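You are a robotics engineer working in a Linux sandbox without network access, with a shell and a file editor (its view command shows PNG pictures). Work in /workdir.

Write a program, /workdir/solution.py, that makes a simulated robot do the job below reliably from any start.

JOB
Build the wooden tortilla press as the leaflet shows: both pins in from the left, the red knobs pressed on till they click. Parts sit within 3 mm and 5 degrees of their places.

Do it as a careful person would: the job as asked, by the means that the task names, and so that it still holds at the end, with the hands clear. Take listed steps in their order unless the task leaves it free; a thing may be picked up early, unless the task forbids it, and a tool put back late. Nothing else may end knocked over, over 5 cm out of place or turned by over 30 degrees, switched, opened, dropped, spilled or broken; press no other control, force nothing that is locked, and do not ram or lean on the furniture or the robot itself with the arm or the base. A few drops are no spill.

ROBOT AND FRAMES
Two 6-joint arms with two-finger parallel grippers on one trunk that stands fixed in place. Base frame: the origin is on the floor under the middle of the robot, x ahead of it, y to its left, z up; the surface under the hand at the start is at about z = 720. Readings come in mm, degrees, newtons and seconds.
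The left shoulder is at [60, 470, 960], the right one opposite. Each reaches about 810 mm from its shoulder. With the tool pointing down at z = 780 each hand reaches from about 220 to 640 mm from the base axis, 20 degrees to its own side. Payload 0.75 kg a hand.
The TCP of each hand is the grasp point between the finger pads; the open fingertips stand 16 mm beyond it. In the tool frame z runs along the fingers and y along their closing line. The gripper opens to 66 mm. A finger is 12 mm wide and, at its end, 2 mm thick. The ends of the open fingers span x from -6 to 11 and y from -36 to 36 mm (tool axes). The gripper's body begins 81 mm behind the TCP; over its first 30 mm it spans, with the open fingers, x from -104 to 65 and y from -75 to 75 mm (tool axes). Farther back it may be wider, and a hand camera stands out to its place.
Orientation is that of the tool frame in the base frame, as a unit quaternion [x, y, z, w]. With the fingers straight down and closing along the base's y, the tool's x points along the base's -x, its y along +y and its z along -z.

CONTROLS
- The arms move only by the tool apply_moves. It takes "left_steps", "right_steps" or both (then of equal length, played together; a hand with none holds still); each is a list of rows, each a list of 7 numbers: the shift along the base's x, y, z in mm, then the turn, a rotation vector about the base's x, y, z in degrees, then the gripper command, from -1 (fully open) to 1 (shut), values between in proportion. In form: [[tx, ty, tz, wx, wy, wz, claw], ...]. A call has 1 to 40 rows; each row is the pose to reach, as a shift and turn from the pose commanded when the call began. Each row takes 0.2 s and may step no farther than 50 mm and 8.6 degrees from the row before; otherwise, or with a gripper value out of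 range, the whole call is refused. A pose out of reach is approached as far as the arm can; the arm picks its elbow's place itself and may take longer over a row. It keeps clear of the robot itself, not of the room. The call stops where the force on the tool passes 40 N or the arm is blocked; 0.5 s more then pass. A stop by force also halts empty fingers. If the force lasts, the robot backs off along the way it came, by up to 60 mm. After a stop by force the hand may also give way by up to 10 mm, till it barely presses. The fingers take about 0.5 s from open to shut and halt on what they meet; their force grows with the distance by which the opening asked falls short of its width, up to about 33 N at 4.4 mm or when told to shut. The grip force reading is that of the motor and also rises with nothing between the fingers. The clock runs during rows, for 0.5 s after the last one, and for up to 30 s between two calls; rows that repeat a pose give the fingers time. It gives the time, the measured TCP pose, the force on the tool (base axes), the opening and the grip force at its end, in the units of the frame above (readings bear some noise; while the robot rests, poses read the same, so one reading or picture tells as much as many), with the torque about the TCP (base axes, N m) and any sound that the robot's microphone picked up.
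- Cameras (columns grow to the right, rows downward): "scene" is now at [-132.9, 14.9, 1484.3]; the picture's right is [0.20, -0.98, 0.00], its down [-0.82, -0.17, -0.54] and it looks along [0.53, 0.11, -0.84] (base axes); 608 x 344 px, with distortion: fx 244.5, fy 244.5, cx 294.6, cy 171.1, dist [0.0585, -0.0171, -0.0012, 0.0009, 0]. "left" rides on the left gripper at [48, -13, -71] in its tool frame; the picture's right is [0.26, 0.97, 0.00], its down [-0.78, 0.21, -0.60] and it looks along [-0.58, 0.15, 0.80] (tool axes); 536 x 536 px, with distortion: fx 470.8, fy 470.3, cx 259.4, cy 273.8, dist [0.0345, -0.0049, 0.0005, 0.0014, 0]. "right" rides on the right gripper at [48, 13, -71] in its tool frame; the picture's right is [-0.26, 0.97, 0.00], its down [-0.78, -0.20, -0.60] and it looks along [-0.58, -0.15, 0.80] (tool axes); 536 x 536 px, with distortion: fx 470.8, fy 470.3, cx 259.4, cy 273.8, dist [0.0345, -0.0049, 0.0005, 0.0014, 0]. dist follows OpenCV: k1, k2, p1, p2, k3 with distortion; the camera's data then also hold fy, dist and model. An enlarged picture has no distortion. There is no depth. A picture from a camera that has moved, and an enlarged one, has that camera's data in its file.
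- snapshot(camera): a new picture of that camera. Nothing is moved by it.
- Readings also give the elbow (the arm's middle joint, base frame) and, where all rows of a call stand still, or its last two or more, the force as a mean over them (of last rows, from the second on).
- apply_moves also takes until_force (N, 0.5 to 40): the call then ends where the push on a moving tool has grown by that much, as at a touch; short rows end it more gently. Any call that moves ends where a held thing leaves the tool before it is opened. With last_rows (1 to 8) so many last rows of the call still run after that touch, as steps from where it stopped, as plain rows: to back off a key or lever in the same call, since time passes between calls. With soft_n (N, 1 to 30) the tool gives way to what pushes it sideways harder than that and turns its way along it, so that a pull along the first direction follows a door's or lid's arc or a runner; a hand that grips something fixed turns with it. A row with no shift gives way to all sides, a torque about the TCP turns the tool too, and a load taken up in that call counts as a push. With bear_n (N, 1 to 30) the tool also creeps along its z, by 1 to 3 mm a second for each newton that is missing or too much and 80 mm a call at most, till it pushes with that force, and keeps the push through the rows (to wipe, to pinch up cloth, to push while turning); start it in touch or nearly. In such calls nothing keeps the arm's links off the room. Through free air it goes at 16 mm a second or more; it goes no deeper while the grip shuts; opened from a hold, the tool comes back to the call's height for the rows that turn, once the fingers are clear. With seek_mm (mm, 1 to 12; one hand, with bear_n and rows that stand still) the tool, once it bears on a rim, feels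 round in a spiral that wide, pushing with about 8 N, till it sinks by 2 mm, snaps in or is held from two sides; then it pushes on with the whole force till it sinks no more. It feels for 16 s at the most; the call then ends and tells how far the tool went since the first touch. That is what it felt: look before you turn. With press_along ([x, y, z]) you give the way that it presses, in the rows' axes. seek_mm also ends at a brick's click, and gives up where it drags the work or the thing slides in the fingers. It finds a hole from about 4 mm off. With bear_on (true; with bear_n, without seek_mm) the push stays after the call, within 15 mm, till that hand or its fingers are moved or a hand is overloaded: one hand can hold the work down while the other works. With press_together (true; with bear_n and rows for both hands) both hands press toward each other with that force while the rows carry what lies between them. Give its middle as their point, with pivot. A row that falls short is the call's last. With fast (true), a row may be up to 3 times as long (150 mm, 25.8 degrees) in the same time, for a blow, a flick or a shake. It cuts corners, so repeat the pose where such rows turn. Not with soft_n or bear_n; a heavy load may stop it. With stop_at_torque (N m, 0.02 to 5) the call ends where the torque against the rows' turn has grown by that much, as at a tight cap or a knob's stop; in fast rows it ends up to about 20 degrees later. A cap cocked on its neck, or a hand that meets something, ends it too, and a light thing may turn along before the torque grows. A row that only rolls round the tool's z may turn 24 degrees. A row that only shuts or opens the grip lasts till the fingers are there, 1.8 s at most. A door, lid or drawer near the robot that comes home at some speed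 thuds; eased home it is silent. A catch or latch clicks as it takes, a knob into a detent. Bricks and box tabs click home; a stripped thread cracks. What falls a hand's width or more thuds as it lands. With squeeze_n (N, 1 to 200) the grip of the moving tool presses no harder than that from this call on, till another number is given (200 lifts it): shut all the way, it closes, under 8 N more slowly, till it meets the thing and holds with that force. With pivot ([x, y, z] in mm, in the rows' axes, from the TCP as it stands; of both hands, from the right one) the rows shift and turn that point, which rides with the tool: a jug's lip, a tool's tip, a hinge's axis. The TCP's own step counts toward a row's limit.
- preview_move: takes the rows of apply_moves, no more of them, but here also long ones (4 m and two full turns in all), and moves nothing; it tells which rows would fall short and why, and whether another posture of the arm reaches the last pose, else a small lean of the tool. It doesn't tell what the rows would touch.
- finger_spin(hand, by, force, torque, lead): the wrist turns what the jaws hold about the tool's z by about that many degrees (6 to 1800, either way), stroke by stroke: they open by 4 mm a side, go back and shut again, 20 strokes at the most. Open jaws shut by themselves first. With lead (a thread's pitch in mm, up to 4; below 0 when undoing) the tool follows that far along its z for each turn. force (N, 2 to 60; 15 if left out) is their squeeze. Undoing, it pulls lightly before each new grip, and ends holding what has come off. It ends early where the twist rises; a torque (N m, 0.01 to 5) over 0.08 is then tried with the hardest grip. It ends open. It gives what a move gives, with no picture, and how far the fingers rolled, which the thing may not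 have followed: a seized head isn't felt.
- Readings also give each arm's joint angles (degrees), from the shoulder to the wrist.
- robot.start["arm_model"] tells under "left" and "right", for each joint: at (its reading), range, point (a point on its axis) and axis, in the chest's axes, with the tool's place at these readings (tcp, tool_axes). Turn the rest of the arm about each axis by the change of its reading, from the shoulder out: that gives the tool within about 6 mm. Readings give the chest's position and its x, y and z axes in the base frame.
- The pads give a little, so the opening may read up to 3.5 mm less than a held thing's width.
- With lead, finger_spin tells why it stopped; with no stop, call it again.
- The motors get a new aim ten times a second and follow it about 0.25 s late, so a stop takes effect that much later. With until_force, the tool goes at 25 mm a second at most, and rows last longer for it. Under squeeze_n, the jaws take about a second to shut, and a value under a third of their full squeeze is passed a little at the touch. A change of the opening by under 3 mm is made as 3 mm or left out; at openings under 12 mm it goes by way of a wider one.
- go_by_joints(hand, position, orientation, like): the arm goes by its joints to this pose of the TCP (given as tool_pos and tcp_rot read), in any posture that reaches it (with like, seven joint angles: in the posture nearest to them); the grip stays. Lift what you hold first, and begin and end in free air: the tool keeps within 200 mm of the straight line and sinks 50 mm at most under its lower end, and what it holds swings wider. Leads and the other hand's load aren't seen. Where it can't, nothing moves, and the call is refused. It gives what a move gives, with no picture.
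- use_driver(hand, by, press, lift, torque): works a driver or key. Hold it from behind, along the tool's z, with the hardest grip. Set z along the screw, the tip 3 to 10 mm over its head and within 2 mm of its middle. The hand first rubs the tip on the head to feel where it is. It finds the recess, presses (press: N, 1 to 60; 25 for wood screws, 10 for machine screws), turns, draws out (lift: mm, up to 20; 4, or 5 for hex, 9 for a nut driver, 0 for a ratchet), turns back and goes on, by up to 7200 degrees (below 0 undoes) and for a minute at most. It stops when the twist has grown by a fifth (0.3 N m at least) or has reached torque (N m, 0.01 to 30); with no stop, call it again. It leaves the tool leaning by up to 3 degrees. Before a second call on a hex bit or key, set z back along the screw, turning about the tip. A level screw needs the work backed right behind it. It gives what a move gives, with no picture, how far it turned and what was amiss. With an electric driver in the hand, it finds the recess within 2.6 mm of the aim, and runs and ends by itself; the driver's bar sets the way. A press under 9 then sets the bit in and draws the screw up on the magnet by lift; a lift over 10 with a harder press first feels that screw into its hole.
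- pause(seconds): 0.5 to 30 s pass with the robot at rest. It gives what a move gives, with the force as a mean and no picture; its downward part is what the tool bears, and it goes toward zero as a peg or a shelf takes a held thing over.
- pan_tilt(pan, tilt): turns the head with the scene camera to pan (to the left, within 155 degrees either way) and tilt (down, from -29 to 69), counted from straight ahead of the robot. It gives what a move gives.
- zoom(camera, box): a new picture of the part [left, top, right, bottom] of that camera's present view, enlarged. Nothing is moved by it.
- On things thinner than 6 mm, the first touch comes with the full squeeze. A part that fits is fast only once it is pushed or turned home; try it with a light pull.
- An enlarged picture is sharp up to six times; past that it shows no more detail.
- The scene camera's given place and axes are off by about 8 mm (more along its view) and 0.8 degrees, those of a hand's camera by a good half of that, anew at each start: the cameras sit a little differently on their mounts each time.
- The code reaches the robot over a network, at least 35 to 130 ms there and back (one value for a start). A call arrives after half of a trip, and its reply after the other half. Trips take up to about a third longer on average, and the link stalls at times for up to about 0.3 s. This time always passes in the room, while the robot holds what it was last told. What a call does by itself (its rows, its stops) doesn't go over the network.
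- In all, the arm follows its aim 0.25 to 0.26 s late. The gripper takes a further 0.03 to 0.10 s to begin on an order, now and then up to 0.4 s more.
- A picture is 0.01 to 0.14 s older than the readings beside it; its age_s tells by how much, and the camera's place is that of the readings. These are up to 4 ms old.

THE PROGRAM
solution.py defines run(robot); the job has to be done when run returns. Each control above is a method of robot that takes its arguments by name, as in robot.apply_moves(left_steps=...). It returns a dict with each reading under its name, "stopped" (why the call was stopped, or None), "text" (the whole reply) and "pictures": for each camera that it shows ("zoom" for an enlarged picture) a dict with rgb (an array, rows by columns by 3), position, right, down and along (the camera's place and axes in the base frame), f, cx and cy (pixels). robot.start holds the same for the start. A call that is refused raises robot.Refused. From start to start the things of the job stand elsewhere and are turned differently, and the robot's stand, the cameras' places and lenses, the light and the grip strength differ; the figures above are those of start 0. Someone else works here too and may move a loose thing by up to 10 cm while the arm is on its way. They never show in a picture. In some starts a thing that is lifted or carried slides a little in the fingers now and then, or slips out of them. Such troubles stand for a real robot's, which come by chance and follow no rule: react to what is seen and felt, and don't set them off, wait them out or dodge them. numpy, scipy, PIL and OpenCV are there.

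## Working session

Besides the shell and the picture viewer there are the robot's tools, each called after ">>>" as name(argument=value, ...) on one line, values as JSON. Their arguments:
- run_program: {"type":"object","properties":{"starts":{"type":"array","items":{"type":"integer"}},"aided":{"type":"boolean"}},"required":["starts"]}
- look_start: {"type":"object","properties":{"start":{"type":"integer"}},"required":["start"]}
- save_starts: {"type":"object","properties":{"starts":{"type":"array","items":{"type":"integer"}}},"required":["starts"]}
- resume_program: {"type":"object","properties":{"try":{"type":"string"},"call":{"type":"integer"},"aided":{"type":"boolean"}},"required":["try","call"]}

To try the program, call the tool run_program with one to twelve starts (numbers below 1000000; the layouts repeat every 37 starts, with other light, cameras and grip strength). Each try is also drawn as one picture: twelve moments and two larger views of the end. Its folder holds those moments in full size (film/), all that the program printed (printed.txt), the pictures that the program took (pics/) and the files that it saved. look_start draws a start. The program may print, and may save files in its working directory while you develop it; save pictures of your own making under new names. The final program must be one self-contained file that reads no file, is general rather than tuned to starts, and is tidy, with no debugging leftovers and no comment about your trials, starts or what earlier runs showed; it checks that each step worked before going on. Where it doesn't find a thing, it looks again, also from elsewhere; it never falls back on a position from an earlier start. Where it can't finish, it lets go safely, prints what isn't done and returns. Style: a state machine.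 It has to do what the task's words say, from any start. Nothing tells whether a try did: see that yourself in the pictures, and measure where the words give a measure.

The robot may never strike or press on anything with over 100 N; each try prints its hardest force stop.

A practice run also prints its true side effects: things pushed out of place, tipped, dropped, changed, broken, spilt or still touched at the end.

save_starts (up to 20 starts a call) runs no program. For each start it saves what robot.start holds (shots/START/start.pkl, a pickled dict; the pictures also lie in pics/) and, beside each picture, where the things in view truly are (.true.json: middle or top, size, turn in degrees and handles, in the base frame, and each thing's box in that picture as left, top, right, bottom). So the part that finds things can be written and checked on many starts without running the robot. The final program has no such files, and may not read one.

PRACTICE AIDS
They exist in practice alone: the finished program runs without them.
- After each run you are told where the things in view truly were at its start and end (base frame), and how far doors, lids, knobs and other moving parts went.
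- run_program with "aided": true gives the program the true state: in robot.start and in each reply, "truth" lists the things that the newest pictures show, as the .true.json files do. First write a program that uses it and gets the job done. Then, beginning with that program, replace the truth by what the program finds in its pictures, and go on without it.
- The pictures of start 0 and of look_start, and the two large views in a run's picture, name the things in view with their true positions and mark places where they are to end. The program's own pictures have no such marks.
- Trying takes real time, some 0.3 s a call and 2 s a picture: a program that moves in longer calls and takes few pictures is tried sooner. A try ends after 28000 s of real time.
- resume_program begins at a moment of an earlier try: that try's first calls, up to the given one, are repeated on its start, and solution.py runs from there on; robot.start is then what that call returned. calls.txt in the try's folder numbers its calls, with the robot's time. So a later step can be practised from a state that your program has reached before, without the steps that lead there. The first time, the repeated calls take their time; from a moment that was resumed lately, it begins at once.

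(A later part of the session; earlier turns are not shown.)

```bash
cd /workdir; cat src/c_vision.py
```

```text
# ------------------------------------------------------------------------------------------------ pictures

def picture_pose(picture):
    T = np.eye(4)
    axes = np.array([picture[key] for key in ("right", "down", "along")], float)
    T[:3, :3] = Rotation.from_matrix(axes.T).as_matrix()
    T[:3, 3] = picture["position"]
    return T


def band(value, low, high, soft):
    return np.clip(np.minimum(value - low, high - value) / soft + 0.5, 0, 1)


class View:
    """An undistorted picture; `pose` is the best estimate of where its camera stood."""

    def __init__(self, picture, camera):
        self.camera, self.pose = camera, picture_pose(picture)
        self.rgb = np.asarray(picture["rgb"], np.uint8)
        self.focus, self.centre = picture["f"], np.array([picture["cx"], picture["cy"]])
        self.size = np.array(self.rgb.shape[1::-1])
        self.tone = cv2.GaussianBlur(np.sqrt(self.rgb.astype(np.float32) / 255 + 0.02), (0, 0), 0.7)
        self.maps = {}

    def project(self, points):
        local = carry(inv(self.pose), points)
        return local[..., :2] / np.maximum(local[..., 2:], 1.0) * self.focus + self.centre

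    def inside(self, pixels, border=4):
        return np.all((pixels > border) & (pixels < self.size - 1 - border), axis=-1)

    def normals(self, points, tangents):
        along = self.project(points + 0.1 * tangents) - self.project(points)
        return unit(along[:, ::-1] * (-1, 1))

    def scale(self, point):
        """Pixels to the mm at a point."""
        return self.focus / max(carry(inv(self.pose), point)[2], 20.0)

    def slopes(self, points, normals):
        """How far the points' pixels move along their normals for each part of a twist of the points."""
        local = carry(inv(self.pose), points)
        push = np.c_[normals, -np.sum(normals * local[:, :2], axis=1) / local[:, 2]] * (self.focus / local[:, 2:])
        push = push @ self.pose[:3, :3].T
        return np.hstack([push, np.cross(points, push)])

    def edges(self, pixels, normals, ridges, reach):
        """How far along each normal the best edge or drawn line lies, and how much it is to be trusted."""
        steps = np.arange(-np.ceil(reach) - 2, np.ceil(reach) + 2.01, 0.5)
        profile = 0
        for aside in (-1.5, 0, 1.5):
            at = pixels[:, None] + steps[:, None] * normals[:, None] + aside * (normals[:, ::-1] * (1, -1))[:, None]
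            tones = cv2.remap(self.tone, at.astype(np.float32), None, cv2.INTER_LINEAR, borderMode=cv2.BORDER_REPLICATE)
            profile = profile + tones / 3
        strength = length(profile[:, 4:-2] - profile[:, 2:-4])
        troughs = profile[ridges, 6:] + profile[ridges, :-6] - 2 * profile[ridges, 3:-3]
        strength[ridges] = troughs.mean(axis=2).clip(min=0)
        steps = steps[4:-4]
        before, here, after = strength[:, :-2], strength[:, 1:-1], strength[:, 2:]
        merit = np.sqrt(here) * (here >= before) * (here >= after) * np.exp(-0.5 * (steps / reach) ** 2)
        rows, best = np.arange(len(pixels)), merit.argmax(axis=1)
        before, here, after = before[rows, best], here[rows, best], after[rows, best]
        curvature = np.minimum(before - 2 * here + after, -1e-9)
        offsets = steps[best] + np.clip(0.25 * (before - after) / curvature, -0.5, 0.5)
        return offsets, (merit[rows, best] > 0) * here**4 / (here**4 + 0.014**4)

    def outlines(self, pixels, normals, shrink):
        """Between 0 and 1: whether an edge of the right direction passes within a few pixels of the shrunk picture."""
        level = int(np.clip(np.round(-2 * np.log2(shrink)), 0, 5))
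        shrink = 2 ** (-level / 2)
        if level not in self.maps:
            tone = cv2.resize(self.tone, None, fx=shrink, fy=shrink, interpolation=cv2.INTER_AREA)
            tone = cv2.GaussianBlur(tone, (0, 0), 1.0)
            gx, gy = cv2.Sobel(tone, -1, 1, 0) / 8, cv2.Sobel(tone, -1, 0, 1) / 8
            xx, xy, yy = (gx * gx).sum(axis=2), (gx * gy).sum(axis=2), (gy * gy).sum(axis=2)
            shares = [(xx * np.cos(a) ** 2 + xy * np.sin(2 * a) + yy * np.sin(a) ** 2) / (xx + yy + 1e-4)
                      for a in np.arange(12) * np.pi / 12]
            self.maps[level] = np.array([cv2.GaussianBlur(share**4, (0, 0), 1.0) for share in shares], np.float32)
        table = self.maps[level]
        turn = np.rint(np.arctan2(normals[..., 1], normals[..., 0]) * 12 / np.pi).astype(int) % 12
        column, row = np.moveaxis(((pixels + 0.5) * shrink).astype(int), -1, 0)
        return table[turn, row.clip(0, table.shape[1] - 1), column.clip(0, table.shape[2] - 1)]

    def colours(self, pixels, colour):
        """Between 0 and 1: whether the pixels have the named colour."""
        if colour not in self.maps:
            smooth = cv2.GaussianBlur(self.rgb.astype(np.float32) / 255, (0, 0), 1.0)
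            hue, saturation, value = cv2.split(cv2.cvtColor(smooth, cv2.COLOR_RGB2HSV))
            hue = (hue + 180) % 360 - 180
            self.maps[colour] = {
                "brown": lambda: band(hue, 16, 31, 4) * band(saturation, 0.36, 2, 0.1) * band(value, 0.12, 2, 0.06),
                "maroon": lambda: (band(hue, -10, 18.5, 4) * band(saturation, 0.33, 2, 0.1)
                                   * band(value, 0.06, 0.8, 0.06)),
                "red": lambda: band(hue, -20, 12, 6) * band(saturation, 0.5, 2, 0.1) * band(value, 0.25, 2, 0.1),
                "pale": lambda: band(hue, 27, 65, 6) * band(saturation, 0.12, 2, 0.06),
                "green": lambda: band(hue, 85, 160, 10) * band(saturation, 0.3, 2, 0.1),
                "dark": lambda: (band(value / np.percentile(value, 75), -1, 0.66, 0.12)
                                 * band(saturation, -1, 0.55, 0.1)),
                "black": lambda: band(value, -1, 0.3, 0.1)}[colour]()
        column, row = np.moveaxis((pixels + 0.5).astype(int), -1, 0)
        return self.maps[colour][row.clip(0, self.size[1] - 1), column.clip(0, self.size[0] - 1)]

    def align(self, points, normals, doubt):
        """The small rigid motion, within the covariance `doubt`, that lays the samples best on edges."""
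        middle, every = points.mean(axis=0), max(1, len(points) // 220)
        points, normals = points[::every], normals[::every]
        slopes = self.slopes(points, normals) @ twist_map(pose(middle))
        metric, prior, random = slopes.T @ slopes / len(points), np.linalg.inv(doubt), np.random.default_rng(0)
        count = int(np.clip(40 * np.sqrt(np.linalg.det(np.eye(6) + doubt @ metric / 4)), 200, 12000))
        guesses = np.vstack([np.zeros(6), random.multivariate_normal(np.zeros(6), 1.7 * doubt, count)])
        for shrink, scatter in ((0.35 if count > 3000 else 0.5, 3.5), (0.5, 2.0), (0.7, 1.2), (1.0, 0.7), (1.0, 0.7)):
            merit = -0.002 * np.sum(guesses @ prior * guesses, axis=1)
            for part in np.array_split(np.arange(len(guesses)), len(guesses) // 1000 + 1):
                shifts, turns = guesses[part, None, :3], guesses[part, None, 3:] * DEGREE
                pixels = self.project(points + shifts + np.cross(turns, points - middle))
                merit[part] += np.mean(self.inside(pixels, 0) * (self.outlines(pixels, normals, shrink) - 0.15), axis=1)
            best = guesses[np.argsort(-merit)[:max(6, len(guesses) // 60)]]
            near = np.linalg.inv(prior + metric / scatter**2 * 3)
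            steps = random.multivariate_normal(np.zeros(6), (near + near.T) / 2, 40 * len(best))
            guesses = np.vstack([best, best.repeat(40, axis=0) + steps])
        return pose(middle + best[0, :3], best[0, 3:]) @ pose(-middle)


# ------------------------------------------------------------------------------------------------ what is believed

def spread(shift, turn):
    """Standard deviations of a pose, each of the two parts given as one number or three."""
    return np.r_[np.broadcast_to(shift, 3), np.broadcast_to(turn, 3)].astype(float)


class Body:
    """A frame that rides on a parent frame, with a shape or without. Its six errors are in its own axes."""

    errors = 6

    def __init__(self, kind=None, parent=None, local=np.eye(4)):
        self.kind, self.parent, self.local, self.slot = kind, parent, local, None
        self.known = True

    @property
    def pose(self):
        return self.local if self.parent is None else self.parent.pose @ self.local

    @property
    def at(self):
        return self.pose[:3, 3]

    def motion(self, size):
        """The twist that each of the filter's errors gives this frame."""
        G = np.zeros((6, size)) if self.parent is None else self.parent.motion(size)
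        if self.slot is not None:
            G[:, self.slot] = twist_map(self.pose)
        return G

    def nudge(self, by):
        self.local = self.local @ pose(by[:3], by[3:])

    @property
    def middle(self):
        return carry(self.pose, SHAPES[self.kind].middle)

    @property
    def root(self):
        return self if self.parent is None else self.parent.root

    def rides_on(self, other):
        return self is other or (self.parent is not None and self.parent.rides_on(other))


class Linkage(Body):
    """The tool's pose by an arm's joints, whose errors are the joints' offsets, their sag and the shoulder's place."""

    errors = 12
    SPREAD = np.array([1.5, 1.5, 1.5, 2.2, 2.2, 2.2, 0.8, 0.8, 0.8, 2, 2, 2])

    def __init__(self, side):
        super().__init__()
        self.side, self.local, self.q, self.cached = side, np.zeros(12), np.zeros(6), (None, None)

    def solve(self, q):
        """The true tool pose at these readings, and its twist for each error."""
        frames, axes, tool = links(self.side, q)
        loads = np.cross(tool[:3, 3] - frames[:, :3, 3], -Z)
        bends = np.zeros((6, 9))
        bends[:, :6] = np.eye(6)
        bends[[1, 2, 4], [6, 7, 8]] = np.sum(loads * axes, axis=1)[[1, 2, 4]] / (500, 300, 150)
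        frames, axes, tool = links(self.side, q + bends @ self.local[:9])
        twists = np.vstack([np.cross(frames[:, :3, 3], axes).T, axes.T]) * DEGREE
        return shifted(tool, self.local[9:]), np.hstack([twists @ bends, np.eye(6, 3)])

    def solved(self):
        key = self.q.tobytes() + self.local.tobytes()
        if key != self.cached[0]:
            self.cached = (key, self.solve(self.q))
        return self.cached[1]

    @property
    def pose(self):
        return self.solved()[0]

    def motion(self, size):
        G = np.zeros((6, size))
        G[:, self.slot] = self.solved()[1]
        return G

    def nudge(self, by):
        self.local = self.local + by


class Belief:
    """A Kalman filter over the errors of all bodies, updated with the edges found in pictures."""

    def __init__(self):
        self.bodies, self.cov = [], np.zeros((0, 0))

    def add(self, body, deviations=None):
        self.bodies.append(body)
        if deviations is not None:
            body.slot = slice(len(self.cov), len(self.cov) + body.errors)
            self.cov = np.pad(self.cov, (0, body.errors))
            self.loosen(body, deviations)
        return body

    def loosen(self, body, deviations, frame=None):
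        """Adds to the doubt about a body, in its own axes or in those of a frame."""
        root = np.diag(deviations)
        if frame is not None:
            root = np.linalg.solve(twist_map(body.pose), twist_map(frame) * deviations)
        self.cov[body.slot, body.slot] += root @ root.T

    def fade(self, body, share, deviations):
        """Keeps only a share of what is known about an error that wanders about zero."""
        body.local = blend(np.eye(4), body.local, share)
        self.cov[body.slot] *= share
        self.cov[:, body.slot] *= share
        self.loosen(body, deviations * np.sqrt(1 - share**2))

    def put(self, body, parent, T, deviations, frame=None):
        """Starts afresh with a body, at the pose T and riding on the parent."""
        body.parent, body.local, body.known = parent, inv(parent.pose) @ T, True
        self.cov[body.slot], self.cov[:, body.slot] = 0, 0
        self.loosen(body, deviations, frame)

    def save(self):
        return [(body.parent, body.local, body.known) for body in self.bodies], self.cov.copy()

    def restore(self, saved):
        for body, state in zip(self.bodies, saved[0]):
            body.parent, body.local, body.known = state
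        self.cov = saved[1].copy()

    def doubt(self, body, other, point):
        """Covariance of the shift (mm) of a point of a body, and of its turn (degrees), against another body."""
        G = np.linalg.solve(twist_map(pose(point)), body.motion(len(self.cov)) - other.motion(len(self.cov)))
        return G @ self.cov @ G.T

    def solids(self, without=()):
        return [body for body in self.bodies if body.kind and body.known and body not in without]

    def hidden(self, view, points, without=()):
        """Which points the solids hide in a view. The robot's parts are modelled roughly and get a margin."""
        hidden = np.zeros(len(points), bool)
        for body in self.solids(without):
            back = inv(body.pose)
            margin = {"finger": 1.0, "knuckle": 1.5, "left": 3.0, "right": 3.0, "forearm": 5.0}.get(body.kind, 0.0)
            eye = carry(back, view.pose[:3, 3])
            if not margin or SHAPES[body.kind].gap(eye[None]) > margin:
                hidden |= SHAPES[body.kind].hides(eye, carry(back, points), margin)
        return hidden

    def exposure(self, view, body):
        """The share of a body that lies in a view with no other body in front of it."""
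        points = carry(body.pose, SHAPES[body.kind].skin)
        return np.mean(view.inside(view.project(points)) & ~self.hidden(view, points, [body]))

    def visible(self, view, bodies):
        """For each body the indices of the edge samples that the view should show."""
        facing = {}
        for body in bodies:
            if body.kind == "finger" and body.parent is not view.camera.parent:
                continue
            points, chosen = SHAPES[body.kind].contour(carry(inv(body.pose), view.pose[:3, 3]))
            points = carry(body.pose, points)
            ahead = carry(inv(view.pose), points)[:, 2] > 30
            chosen = np.flatnonzero(chosen & ahead & view.inside(view.project(points)))
            facing[body] = (chosen, points[chosen])
        if not facing:
            return {}
        hidden = self.hidden(view, np.vstack([points for _, points in facing.values()]))
        hidden = dict(zip(facing, np.split(hidden, np.cumsum([len(chosen) for chosen, _ in facing.values()])[:-1])))
        shown = {body: chosen if body.kind == "finger" else chosen[~hidden[body]]
                 for body, (chosen, _) in facing.items()}
        return {body: chosen for body, chosen in shown.items() if len(chosen) >= 6}

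    @staticmethod
    def samples(view, body, chosen):
        shape, T = SHAPES[body.kind], body.pose
        points = carry(T, shape.contour(carry(inv(T), view.pose[:3, 3]))[0][chosen])
        return points, view.project(points), view.normals(points, shape.tangents[chosen] @ T[:3, :3].T)

    def rough_alignment(self, view, shown, scope):
        """A coarse match of the whole picture; what rides in a hand or is much in doubt is matched by itself."""
        groups, motions = {}, {}
        for body in shown:
            leader = body
            while leader.parent is not None and (leader.slot is None or np.diag(self.cov)[leader.slot].max() < 2):
                leader = leader.parent
            if body.kind != "finger":
                groups.setdefault(leader, []).append(body)
        for group in groups.values():
            points, _, normals = map(np.vstack, zip(*(self.samples(view, body, shown[body]) for body in group)))
            doubt = self.doubt(max(group, key=lambda body: len(shown[body])), view.camera, points.mean(axis=0))
            motion = view.align(points, normals, scope**2 * doubt + np.diag(spread(0.6, 0.2) ** 2))
            motions.update(dict.fromkeys(group, motion))
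        return motions

    def evidence(self, view, body, chosen, reach, motion=None):
        """The information that a view holds on a body's twist against the camera, and the share of edges found."""
        points, pixels, normals = self.samples(view, body, chosen)
        shape, middle = SHAPES[body.kind], points.mean(axis=0)
        start = pixels if motion is None else view.project(carry(motion, points))
        offsets, trust = view.edges(start, normals, shape.ridges[chosen], reach)
        scale = view.scale(middle)
        noise = np.hypot(0.6, 0.15 * scale)
        density = min(1.0, shape.step * scale / 4)
        weights = trust / (1 + (offsets / max(reach / 3, noise)) ** 2) ** 2 * density / noise**2
        slopes = view.slopes(points, normals)
        information = slopes.T @ (slopes * weights[:, None])
        pull = slopes.T @ (weights * (offsets + np.sum((start - pixels) * normals, axis=1)))
        # However many samples there are, the model and the lens allow only so much precision.
        floor = twist_map(pose(middle)) * spread(0.12, 0.12 / DEGREE / max(length(points - middle).mean(), 5))
        temper = np.linalg.inv(np.eye(6) + information @ floor @ floor.T)
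        return temper @ information, temper @ pull, np.mean(trust * (np.abs(offsets) < 1.2 * noise + 0.4))

    def fit(self, views, bodies, scopes=(1.0,)):
        """Fits all errors to the views, after coarse matches within these shares of the doubt.

        Gives, for each view and body, the count of samples and the share of them that was found.
        """
        size = len(self.cov)
        prior, moved = np.linalg.inv(self.cov), np.zeros(size)
        shown, found = {}, {}
        for turn, reach in enumerate((4, 5, 4) * len(scopes) + (3, 2.5, 2, 2)):
            information, pull, found = prior.copy(), -prior @ moved, {}
            scope = scopes[turn // 3] if turn % 3 == 0 and turn // 3 < len(scopes) else 0
            for view in views:
                view.pose = view.camera.pose
                if turn == 0 or turn % 3 == 1:
                    shown[view] = self.visible(view, bodies)
                motions = self.rough_alignment(view, shown[view], scope) if scope else {}
                for body, chosen in shown[view].items():
                    local, drive, share = self.evidence(view, body, chosen, reach, motions.get(body))
                    G = body.motion(size) - view.camera.motion(size)
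                    information += G.T @ local @ G
                    pull += G.T @ drive
                    found[view, body] = (len(chosen), share)
            step = np.linalg.solve(information, pull)
            moved += step
            for body in self.bodies:
                if body.slot is not None:
                    body.nudge(step[body.slot])
        cov = np.linalg.inv(information)
        self.cov = (cov + cov.T) / 2
        for view in views:
            view.pose = view.camera.pose
        return found
```

```bash
cd /workdir; sed -n 1,480p src/h_job.py
```

```text
# ------------------------------------------------------------------------------------------------ the leaflet

class Mating(NamedTuple):
    """How a kind of part goes to its seat, in the base's axes."""
    hand: str  # the arm that usually does it
    way: np.ndarray  # the direction in which the part goes home
    nose: np.ndarray  # the point of the part that has to be right
    gates: list  # offsets from the seat, in free air, at which the part is lined up
    stages: list  # distances from the seat, in touch, at which the progress is checked
    stride: float = 6  # the longest push, which also limits the force where the part sticks
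    slack: float = 1.5  # how far short of its seat the part may be let go


MATINGS = {**dict.fromkeys(("block", "post"), Mating("left", -Z, -TENON * Z, [36 * Z, 18 * Z], [8, 0], slack=3)),
           "lid": Mating("right", -Z, LID_HOLE, [12 * X + 97 * Z, 50 * Z], [36, 17, 5, 0]),
           "bar": Mating("left", -Z, 0 * Z, [32 * Z, 13 * Z], [3, 0]),
           "lever": Mating("right", -Z, LEVER_HOLE, [58 * Z, 38 * Z], [18, 5, 0]),
           "pin": Mating("left", -Y, -PIN_LENGTH * Y, [125 * Y, 103 * Y], [80, 52, 19, 0], 9.5, 6),
           "knob": Mating("right", Y, 0 * Y, [-33 * Y, -15 * Y], [5])}
# These parts lie flat on what is under them, and nothing but their pin fixes them lengthwise.
SLIDING = ("lid", "lever")
# They have hardly any play between their uprights, so they go in on a slant. For each: the angle, the middle of its
# underside between the uprights, and how far it is from its seat when that is level with their tops.
SLANTS = {"lid": (12, LID_HOLE - 10.6 * Z, 26.6), "lever": (18, LEVER_HOLE - 12 * Z, 28.0)}
# How far a seated part may give when it is touched: blocks and posts rock in their mortises.
PLAY = {**dict.fromkeys(("block", "post"), spread((0.15, 0.15, 0.25), (1.0, 0.6, 0.5))),
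        **dict.fromkeys(SLIDING, spread((0.4, 0.3, 0.02), (0.02, 0.02, 0.2))),
        "bar": spread(0.12, 0.2), "knob": spread(0.12, 0.25)}
# How far from its place a seated part is looked for when nothing is taken for known.
AFRESH = {**dict.fromkeys(("block", "post"), spread((0.5, 0.7, 0.1), (1.2, 0.6, 1))),
          **dict.fromkeys(("lid", "bar", "lever"), spread((1, 2, 0.1), (0.5, 0.2, 1.3))),
          "pin": spread((0.5, 2, 0.3), 0.4), "knob": spread(0.3, 0.4)}
SIDEWAYS = spread(Y, X + Z)  # the part of that which the head's camera can judge by itself
# The point of a part that later parts have to meet.
MEETINGS = {"block": BLOCK_HOLE, "post": POST_HOLE, "lid": np.array([-25.0, 0, 38]), "lever": LEVER_HOLE,
            "pin": -PIN_LENGTH * Y}


class Step(NamedTuple):
    """A step of the leaflet: where the part's origin belongs in the base's axes, and the steps whose parts guide it."""
    name: str
    kind: str
    place: tuple
    guides: tuple = ()


STEPS = [RIGHT_BLOCK := Step("right hinge block", "block", (100, -31.5, 0)),
         LEFT_BLOCK := Step("left hinge block", "block", (100, 31.5, 0)),
         RIGHT_POST := Step("right lever post", "post", (-100, -27.5, 0)),
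         LEFT_POST := Step("left lever post", "post", (-100, 27.5, 0)),
         LID := Step("lid", "lid", (15.8, 0, 0), (RIGHT_BLOCK, LEFT_BLOCK)),
         HINGE_PIN := Step("hinge pin", "pin", (100, 42.5, 28.2), (LEFT_BLOCK, LID, RIGHT_BLOCK)),
         Step("hinge knob", "knob", (100, -44.7, 28.2), (HINGE_PIN,)),
         BAR := Step("pressure bar", "bar", (-9.3, 0, 45.2), (LID,)),
         LEVER := Step("lever", "lever", (1, 0, 64.2), (RIGHT_POST, LEFT_POST)),
         LEVER_PIN := Step("lever pin", "pin", (-100, 42.5, 64.5), (LEFT_POST, LEVER, RIGHT_POST)),
         LEVER_KNOB := Step("lever knob", "knob", (-100, -44.7, 64.5), (LEVER_PIN,))]


# ------------------------------------------------------------------------------------------------ the job

DRAWN_EDGE = 255.0  # the base's near edge comes this far toward the robot
# Where, in the board's axes, a missing part is searched for, and how far forward and inward the camera looks.
REGIONS = [(20, 330, 10), (0, -220, 10), (-200, 170, 0), (-200, -170, 0), (-60, 0, 20), (-190, 400, 0), (-190, -400, 0)]
SIGHTS = [(0.45, 0.35), (0.15, 0.7), (0.7, 0.1)]


class State(enum.Enum):
    SURVEY = enum.auto()
    DRAW_BASE = enum.auto()
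    NEXT_STEP = enum.auto()
    TAKE_STOCK = enum.auto()
    PICK = enum.auto()
    SET_ASIDE = enum.auto()
    MATE = enum.auto()
    PUSH_HOME = enum.auto()
    RETURN_BASE = enum.auto()
    TRUE_UP = enum.auto()
    LET_GO = enum.auto()
    REPORT = enum.auto()
    DONE = enum.auto()


# How often a state may be entered for one step of the leaflet before it is given up.
USUAL_ATTEMPTS, ATTEMPTS = 8, {State.NEXT_STEP: 24, State.TAKE_STOCK: 16, State.RETURN_BASE: 24, State.TRUE_UP: 16}


class Job:
    """The state machine. Each state is a method that does its work, checks it, and names the next state."""

    def __init__(self, robot):
        self.rig = Rig(robot)
        self.bench, self.belief = Bench(self.rig), self.rig.belief
        self.base = self.bench.base
        self.state, self.step, self.arm = State.SURVEY, STEPS[0], self.rig.left
        self.placed, self.clicked, self.attempts = {}, set(), collections.Counter()
        self.eyes, self.exits, self.missed, self.slack = [], {}, set(), 0.0

    def run(self):
        # For each state: its work, the state that follows trouble, and the one that follows when it is given up.
        table = {State.SURVEY: (self.survey, State.SURVEY, State.REPORT),
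                 State.DRAW_BASE: (self.draw_base, State.DRAW_BASE, State.RETURN_BASE),
                 State.NEXT_STEP: (self.next_step, State.NEXT_STEP, State.LET_GO),
                 State.TAKE_STOCK: (self.take_stock, State.TAKE_STOCK, State.LET_GO),
                 State.PICK: (self.pick, State.TAKE_STOCK, State.LET_GO),
                 State.SET_ASIDE: (self.set_aside, State.TAKE_STOCK, State.LET_GO),
                 State.MATE: (self.mate, State.TAKE_STOCK, State.LET_GO),
                 State.PUSH_HOME: (self.push_home, State.TAKE_STOCK, State.LET_GO),
                 State.LET_GO: (self.let_go, State.LET_GO, State.RETURN_BASE),
                 State.RETURN_BASE: (self.return_base, State.RETURN_BASE, State.TRUE_UP),
                 State.TRUE_UP: (self.true_up, State.TRUE_UP, State.REPORT),
                 State.REPORT: (self.report, State.REPORT, State.DONE)}
        while self.state is not State.DONE:
            work, retry, give_up = table[self.state]
            key = (self.state, self.step)
            self.attempts[key] += 1
            if self.attempts[key] > ATTEMPTS.get(self.state, USUAL_ATTEMPTS):
                self.state = give_up
                continue
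            try:
                self.state = work()
            except Exception as trouble:
                print(f"{self.state.name.lower()} ({self.step.name}): {trouble}")
                self.state = retry
            self.withdraw()

    # ---------------------------------------------------------------- looking

    def look(self, at, arms=None, width=260):
        """Looks at a spot with the head and the hands. Gives the views and the share of each body's edges found."""
        views = [self.rig.shoot(arm, at, width) for arm in (None, *(self.eyes if arms is None else arms))]
        return views, self.bench.fit(views)

    def loosen_press(self, moved):
        self.belief.loosen(self.base, moved * spread((1, 1, 0.15), (0.1, 0.2, 0.4)))
        for step, part in self.placed.items():
            if step.kind == "pin":
                self.thread(step, part, 0, 0.4 * moved)
            else:
                self.belief.loosen(part, moved * PLAY[part.kind] * (1 if self.eyes else SIDEWAYS))

    def look_at_base(self, at, moved):
        """Looks at a spot of the press, which may have moved by some millimetres, or more if the views do not fit."""
        self.loosen_press(moved)
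        saved = self.belief.save()
        views, shares = self.look(at, width=300)
        if self.state is State.LET_GO:
            return views, shares
        for _ in range(2):
            if shares.get(self.base, 1) < 0.85:
                self.loosen_press(1.5)
                shares = self.bench.fit(views)
        if shares.get(self.base, 1) < 0.7:
            self.belief.restore(saved)
            views.append(self.rig.shoot(None, self.base.middle, 420))
            shares = self.bench.find_base(views)
        pinned = {guide for step in self.placed if step.kind == "pin" for guide in step.guides}
        fast = pinned | self.clicked | ({BAR} if LEVER in self.placed else set())
        for step, part in self.placed.items():
            if shares.get(part, 1) > 0.6:
                continue
            least = max(self.bench.merit(part, views, shares) + 0.1, 0.35)
            seated = [(self.seat(step), spread(1.2, 1.2), pose(part.middle))]
            if step.kind != "pin" and self.bench.choose(part, views, seated, part.parent, least):
                continue
            if shares[part] < 0.45:
                self.belief.loosen(part, spread(1.5, 1.5))
            loose = step.kind != "pin" and step not in fast
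            if loose and not self.covered(part, views, shares) and self.bench.merit(part, views, shares, 1) < -0.1:
                self.find_nearby(part, views)
        return views, shares

    def covered(self, part, views, shares):
        """Whether a part is mostly out of sight, or another has gone astray so close by that it may hide it."""
        others = [other for other in self.bench.parts if other not in self.placed.values()]
        return (max(self.belief.exposure(view, part) for view in views) < 0.45
                or any(length(other.middle - part.middle) < SHAPES[other.kind].size + 40
                       for other in others if not other.known or shares.get(other, 1) < 0.5))

    def find_nearby(self, part, views):
        """Looks for a part close to where it was put. If it is not there, its step is to be done again."""
        if not self.bench.choose(part, views, [(part.pose, spread(4, 5), pose(part.middle))], part.parent, 0.35):
            part.known, self.placed = False, {step: other for step, other in self.placed.items() if other is not part}
            raise Trouble(f"the {part.kind} is not where it was put")

    def watch(self, moved):
        """Looks at the part in the working hand and at what lies round it. Tells whether it is still held as it was."""
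        arm, part = self.arm, self.arm.held
        self.check_hold(arm)
        before = part.local
        self.belief.loosen(part, (0.4 + moved) * spread((0.5, 0.1, 0.5), (0.15, 0.8, 0.15)), arm.pose)
        views, shares = self.look_at_base(carry(part.pose, MATINGS[part.kind].nose), moved)
        threaded = part.kind == "pin" and apart(part.pose, self.seat(self.step))[0] < 75
        if shares.get(part, 0) < 0.85 and not threaded and not self.bench.find_in_hand(arm, views, shares):
            raise Trouble(f"the {part.kind} is not to be seen in the hand")
        distance, angle = mismatch(part.kind, before, part.local)
        return distance < 6 and angle < 7

    def check_hold(self, arm):
        if arm.held and abs(arm.gap + 1.5 - arm.grasp.width) > 4.5:
            part, arm.held = arm.held, None
            self.belief.put(part, self.bench.board, part.pose, spread(1, 1))
            part.known = False
            raise Trouble(f"the {part.kind} has slipped from the fingers")

    def search(self, parts, centre, radius, sights):
        """Looks at a region from one side after another, till the parts are found."""
        arm = self.rig.left if centre[1] > self.bench.board.at[1] else self.rig.right
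        self.rig.park(self.rig.other(arm))
        for forward_share, inward_share in sights:
            if (T := self.rig.vantage(arm, centre, (forward_share, -inward_share * arm.side, -1), 380)) is None:
                continue
            self.rig.travel(arm, T)
            views, _ = self.look(centre, [arm], 350)
            self.find(parts, views, centre, radius)
            if all(part.known for part in parts):
                return

    def find(self, parts, views, centre, radius):
        for part in parts:
            part.known = part.known or self.bench.find_in_stock(part, views)
        for part in parts:
            if not part.known and not self.bench.find_in_stock(part, views):
                self.bench.find(part, views, centre, radius)

    def follow_up(self, views, shares, wanted):
        """Searches for loose parts that are not where they were. Tells whether all is as it was."""
        same = True
        for part in self.bench.parts:
            amiss = shares.get(part, 0) < 0.65 if part is wanted else shares.get(part, 1) < 0.25
            if amiss and part.root is self.rig.room and part not in self.placed.values():
                before = part.pose
                found = self.bench.find_again(part, views)
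                distance, angle = mismatch(part.kind, before, part.pose) if found else (np.inf, 0)
                same = same and distance < 4 and angle < 5
        return same

    def locate(self):
        """The parts that could serve the present step.

        A part that has gone missing is searched for where it was, so that no hand runs into it, and all over if the
        step needs it.
        """
        parts = [part for part in self.bench.parts if part.kind == self.step.kind and part not in self.placed.values()]
        mating, seat, board = MATINGS[self.step.kind], self.seat(self.step), self.bench.board.pose
        for part in self.bench.parts:
            lost = not part.known and part in parts
            if lost and mismatch(part.kind, part.pose, seat)[0] < length(mating.gates[0]) + 30:
                views, _ = self.look_at_base(seat[:3, 3], 1)
                depths = range(0, int(length(mating.gates[-1])), 8)
                guesses = [(seat @ pose(-depth * mating.way), spread(3, 3), seat) for depth in depths]
                self.bench.choose(part, views, guesses, self.base, 0.45)
            if part.known:
                self.missed.discard(part)
            elif part in parts or part not in self.missed:
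                self.missed.add(part)
                self.search([part], np.r_[part.middle[:2], board[2, 3] + 10], 170, SIGHTS)
        for centre in carry(board, REGIONS):
            if not any(part.known for part in parts):
                self.search(parts[:1], centre, 170, SIGHTS[:2])
        near = [part for part in parts if part.known and mismatch(part.kind, part.pose, seat)[0] < 30]
        return near or [part for part in parts if part.known]

    # ---------------------------------------------------------------- seats

    def seat(self, step, guides=None):
        """The pose that a step's part should have, given where the parts that guide it truly are."""
        offset, guides = np.zeros(3), [guide for guide in guides or step.guides if guide in self.placed]
        for guide in guides:
            meeting = MEETINGS[guide.kind]
            offset += (carry(self.placed[guide].local, meeting) - meeting - guide.place) / len(guides)
        return self.base.pose @ pose(step.place + offset * (1, step.kind != "pin", 1))

    def misfit(self, step, part):
        """How far a part is short of its seat, how far its nose is beside it, and by how much the part is turned."""
        mating, seat = MATINGS[step.kind], self.seat(step)
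        points = np.array([SHAPES[step.kind].middle, mating.nose])
        middle, nose = points - carry(inv(seat) @ part.pose, points)
        return middle @ mating.way, length(np.cross(nose, mating.way)), mismatch(part.kind, part.pose, seat)[1]

    def sits(self, step, part, tolerance):
        short, aside, angle = self.misfit(step, part)
        if step.kind in ("pin", "knob"):
            return short < tolerance if step.kind == "pin" else step in self.clicked
        return abs(short) < MATINGS[step.kind].slack + 1.3 and aside < tolerance and angle < 4.5

    def thread(self, step, pin, on, doubt):
        """Notes that a pin lies in its holes and has gone further by `on`, which adds to the doubt about its depth."""
        T = self.seat(step) @ pose((self.misfit(step, pin)[0] - on) * Y - 0.5 * Z)
        doubt = np.sqrt(doubt**2 + self.belief.doubt(pin, self.base, pin.at)[1, 1])
        self.belief.put(pin, self.base, T, spread((0.5, doubt, 0.4), 0.4), T @ pose(-42.5 * Y))

    def berth(self):
        """Where the hand needs room to hold the step's part: at its seat, or where a pin meets a leaning upright."""
        if self.step.kind != "pin":
            return self.seat(self.step)
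        guide = self.step.guides[0]
        lean = carry(self.placed[guide].local, MEETINGS[guide.kind] + 15 * Z)[1] - guide.place[1]
        return self.seat(self.step) @ pose(max(lean, 0) * Y)

    def gates(self):
        return [self.base.pose[:3, :3] @ gate for gate in MATINGS[self.step.kind].gates]

    def way(self, kind):
        return self.base.pose[:3, :3] @ MATINGS[kind].way

    # ---------------------------------------------------------------- getting clear

    def withdraw(self, *arms):
        """Takes hands out of tight places by the ways noted for them, opening those that hold nothing."""
        for arm in arms or list(self.exits):
            opening, poses = self.exits.pop(arm, (None, []))
            try:
                self.check_hold(arm)
            except Trouble as trouble:
                print(trouble)
            try:
                if opening and not arm.held and arm.opening < opening - 1:
                    self.rig.grip(arm, opening)
                if poses:
                    self.rig.follow(arm, *poses, step=8)
            except (Trouble, self.rig.robot.Refused) as trouble:
                print(f"drawing back: {trouble}")

    def release(self, stance, part, parent):
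        """Lets go of a part and draws back. Unless its place is known for sure, it is looked for there."""
        arm, doubtful = stance.arm, part.parent is stance.arm.tool
        back = standoff(part.kind, inv(part.pose) @ arm.pose)
        if doubtful:
            self.belief.put(part, parent, part.pose, spread(1.0, 1.5), pose(part.middle))
        arm.held, self.exits[arm] = None, (stance.opening, [arm.pose @ pose(-back * Z)])
        self.withdraw(arm)
        views, shares = self.look_at_base(part.middle, 0.5)
        if doubtful and self.bench.merit(part, views, shares) < 0.35:
            self.find_nearby(part, views)

    def set_fingers(self, body, points, way, ahead=0 * X, keep_off=(), rotations=POKES):
        """Sets shut fingers on a body, ready to push along `way`; `points` gives each arm's point in the body's axes.

        Two hands keep to their own sides of a screen thought between them.
        """
        relative, spot = {}, carry(body.pose, list(points.values())).mean(axis=0)
        for arm, point in points.items():
            screen = [("screen", pose(spot, (90 - 90 * arm.side) * Z))] * (len(points) - 1)
            T = touching(self.rig, arm, body, carry(body.pose, point), way, ahead, [*keep_off, *screen], rotations)
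            relative[arm], arm.opening = inv(body.pose) @ T, 0
            self.rig.travel(arm, shifted(T, 45 * Z - 7 * way))
            self.eyes = [*dict.fromkeys([*self.eyes, arm])]
        self.look_at_base(spot, 0.3)
        for arm in points:
            T = body.pose @ relative[arm]
            self.note_exit(arm, T, way)
            self.rig.follow(arm, shifted(T, -6 * way), step=8)
            self.rig.settle(arm, shifted(T, -5 * way), way=way)
        self.look_at_base(spot, 0.3)
        self.rig.press({arm: (body.pose @ relative[arm], FINGERTIP, way) for arm in points}, 0, 1)

    def note_exit(self, arm, T, way):
        self.exits[arm] = (None, [shifted(T, -6 * way), shifted(T, 45 * Z - 7 * way)])

    def shove(self, moves, way, first, most):
        """Pushes on with the fingers that are set, each by its shift. Gives the shifts that were made."""
        before = {arm: carry(arm.pose, FINGERTIP) for arm in moves}
        self.rig.press({arm: (shifted(arm.pose, by), FINGERTIP, way) for arm, by in moves.items()}, first, most, 0.5)
        for arm in moves:
            self.note_exit(arm, arm.pose, way)
        return {arm: carry(arm.pose, FINGERTIP) - before[arm] for arm in moves}

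    # ---------------------------------------------------------------- the states

    def survey(self):
        """Finds the board and the parts, and how the cameras sit on the hands."""
        rig, bench = self.rig, self.bench
        attempt = self.attempts[self.state, self.step] - 1
        rig.anchor()
        rig.move({arm: arm.swing(arm.q, inverse(arm.side, PARK[arm.name])) for arm in rig.arms})
        rig.turn_head((0, 10, -10)[attempt % 3], 52 - 3 * (attempt // 3))
        if self.look(bench.board.at, [], 650)[1].get(bench.board, 0) < 0.4:
            raise Trouble("the board is not to be seen")
        views = [rig.shoot(None, carry(bench.board.pose, (0, -230, 10)), 330)]
        for arm in rig.arms:
            sight = (0.5 - 0.15 * (attempt % 3), -(0.4 - 0.2 * (attempt % 2)) * arm.side, -1)
            T = rig.vantage(arm, carry(bench.board.pose, (-20, (160 - 10 * attempt) * arm.side, 10)), sight, 360)
            rig.travel(arm, T if T is not None else PARK[arm.name])
        for arm in rig.arms:
            views.append(rig.shoot(arm))
            arm.sighted = arm.sighted or rig.fit_camera_mount(arm, views[-1])
            if not arm.sighted:
                raise Trouble(f"the {arm.name} camera does not show its fingers well")
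        saved = self.belief.save()
        found = self.belief.fit(views, bench.things + rig.left.fingers + rig.right.fingers, (1.3, 0.5, 0.2))
        if min(found.get((view, self.base), (0, 0))[1] for view in views[1:]) < 0.8:
            self.belief.restore(saved)
            raise Trouble("the hands' pictures do not match the board")
        for side, centre in ((-1, (0, -230, 10)), (1, (20, 340, 20))):
            parts = [part for part in bench.parts if SIDES[MATINGS[part.kind].hand] == side]
            for part in parts:
                part.known = part.known or (side < 0 and bench.find_in_stock(part, views))
            if not all(part.known for part in parts):
                self.search(parts, carry(bench.board.pose, centre), 185, SIGHTS)
        return State.DRAW_BASE

    def draw_base(self):
        """Pinches the wall between a near mortise and the base's edge, lifts it over the brackets and draws it near."""
        rig, bench, board = self.rig, self.bench, self.bench.board
        goal = DRAWN_EDGE + 120 - board.at[0]
        if bench.along < goal + 15:
            return State.NEXT_STEP
        options = []
        for arm, lean in itertools.product(rig.arms, (0, 4, 8, 12, 17)):
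            wall, rotation = np.array([-113.75, (28 - lean / 6) * arm.side, -9.5]), pointing(-90 * arm.side, lean)
            grasp = shifted(rotation, wall - carry(rotation, FINGERTIP))
            options.append((arm.strain(self.base.pose @ grasp) + lean / 12, arm, wall, grasp))
        _, arm, wall, grasp = min(options, key=lambda option: option[0])
        rig.park(rig.other(arm))
        self.eyes, arm.opening = [arm], 21.5
        rig.travel(arm, self.base.pose @ shifted(grasp, 45 * Z))
        for height in (45, 16):
            rig.settle(arm, self.base.pose @ shifted(grasp, height * Z), tolerance=1.5)
            self.look_at_base(carry(self.base.pose, wall), 0)
        rig.settle(arm, self.base.pose @ shifted(grasp, 13 * Z), tolerance=0.7, way=Z)
        self.exits[arm] = (21.5, [shifted(arm.pose, 25 * Z)])
        if rig.press({arm: (self.base.pose @ grasp, FINGERTIP, -Z)}, 0, 2) > 3:
            raise Trouble("the finger does not go into the mortise")
        rig.grip(arm, 0)
        if not 8 < arm.gap < 16:
            raise Trouble("the fingers have missed the base")
        level, poses = board.at[2] + BRACKET_HEIGHT + BASE_THICKNESS + wall[2], []
        for along in np.linspace(min(bench.along, -2), goal, 12):
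            spot = carry(board.pose @ resting_base(along), wall)
            height = max(spot[2] + np.interp(along, (-112, 0), (1, 5)), level)
            tilt = np.interp(along, (-112, 0), (1.5, 3))
            poses.append(pose(np.r_[spot[:2], height], tilt * Y) @ shifted(grasp, -wall))
        try:
            start = carry(arm.pose, FINGERTIP)
            lifted = shifted(poses[0], (start - carry(poses[0], FINGERTIP)) * (X + Y) + X)
            if rig.press({arm: (lifted, FINGERTIP, Z)}, 4, 16, 2) > 4:
                spot = start
            else:
                rig.move({arm: arm.line(*poses[1:], step=7)}, {arm: (FINGERTIP, 3 * Z - 2 * X)})
                spot = carry(board.pose @ resting_base(carry(inv(board.pose) @ arm.pose, FINGERTIP)[0] + 116), wall)
            rig.press({arm: (shifted(arm.pose, (spot - carry(arm.pose, FINGERTIP)) * Z), FINGERTIP, -Z)}, -2, 1, 2)
        finally:
            self.exits[arm] = (21.5, [shifted(arm.pose, 14 * Z), shifted(arm.pose, (10, 0, 50))])
            tip = carry(inv(board.pose) @ arm.pose, FINGERTIP)
            T = shifted(board.pose @ resting_base(tip[0] + 116), (tip[1] - wall[1]) * Y)
            self.belief.put(self.base, board, T, spread((3, 3, 1), (0.5, 1, 2)))
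        self.withdraw()
        self.look_at_base(self.base.at, 0)
        return State.DRAW_BASE

    def next_step(self):
        """Goes through the leaflet to the first step that is not done. The latest part must suit the one to come."""
        self.eyes = []
        for step in STEPS:
            self.step = step
            if step not in self.placed:
                self.arm = next((arm for arm in self.rig.arms if arm.held and arm.held.kind == step.kind), None)
                return State.MATE if self.arm else State.PICK
            latest = step == list(self.placed)[-1]
            if not self.sits(step, self.placed[step], 2.8):
                if step.kind == "pin" or (step.kind == "knob" and self.misfit(step, self.placed[step])[1] < 6):
                    return State.PUSH_HOME
                if latest:
                    del self.placed[step]
                    return State.NEXT_STEP
        return State.RETURN_BASE

    def take_stock(self):
        """After trouble: takes the hands away and finds out where the base is, and what lies loose on it."""
        self.eyes = []
        self.rig.park(*self.rig.arms)
        views, shares = self.look_at_board(1)
        for part in self.bench.parts:
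            if part.known and part.parent is self.base and part not in self.placed.values():
                self.follow_up(views, shares, part)
        return State.NEXT_STEP
```

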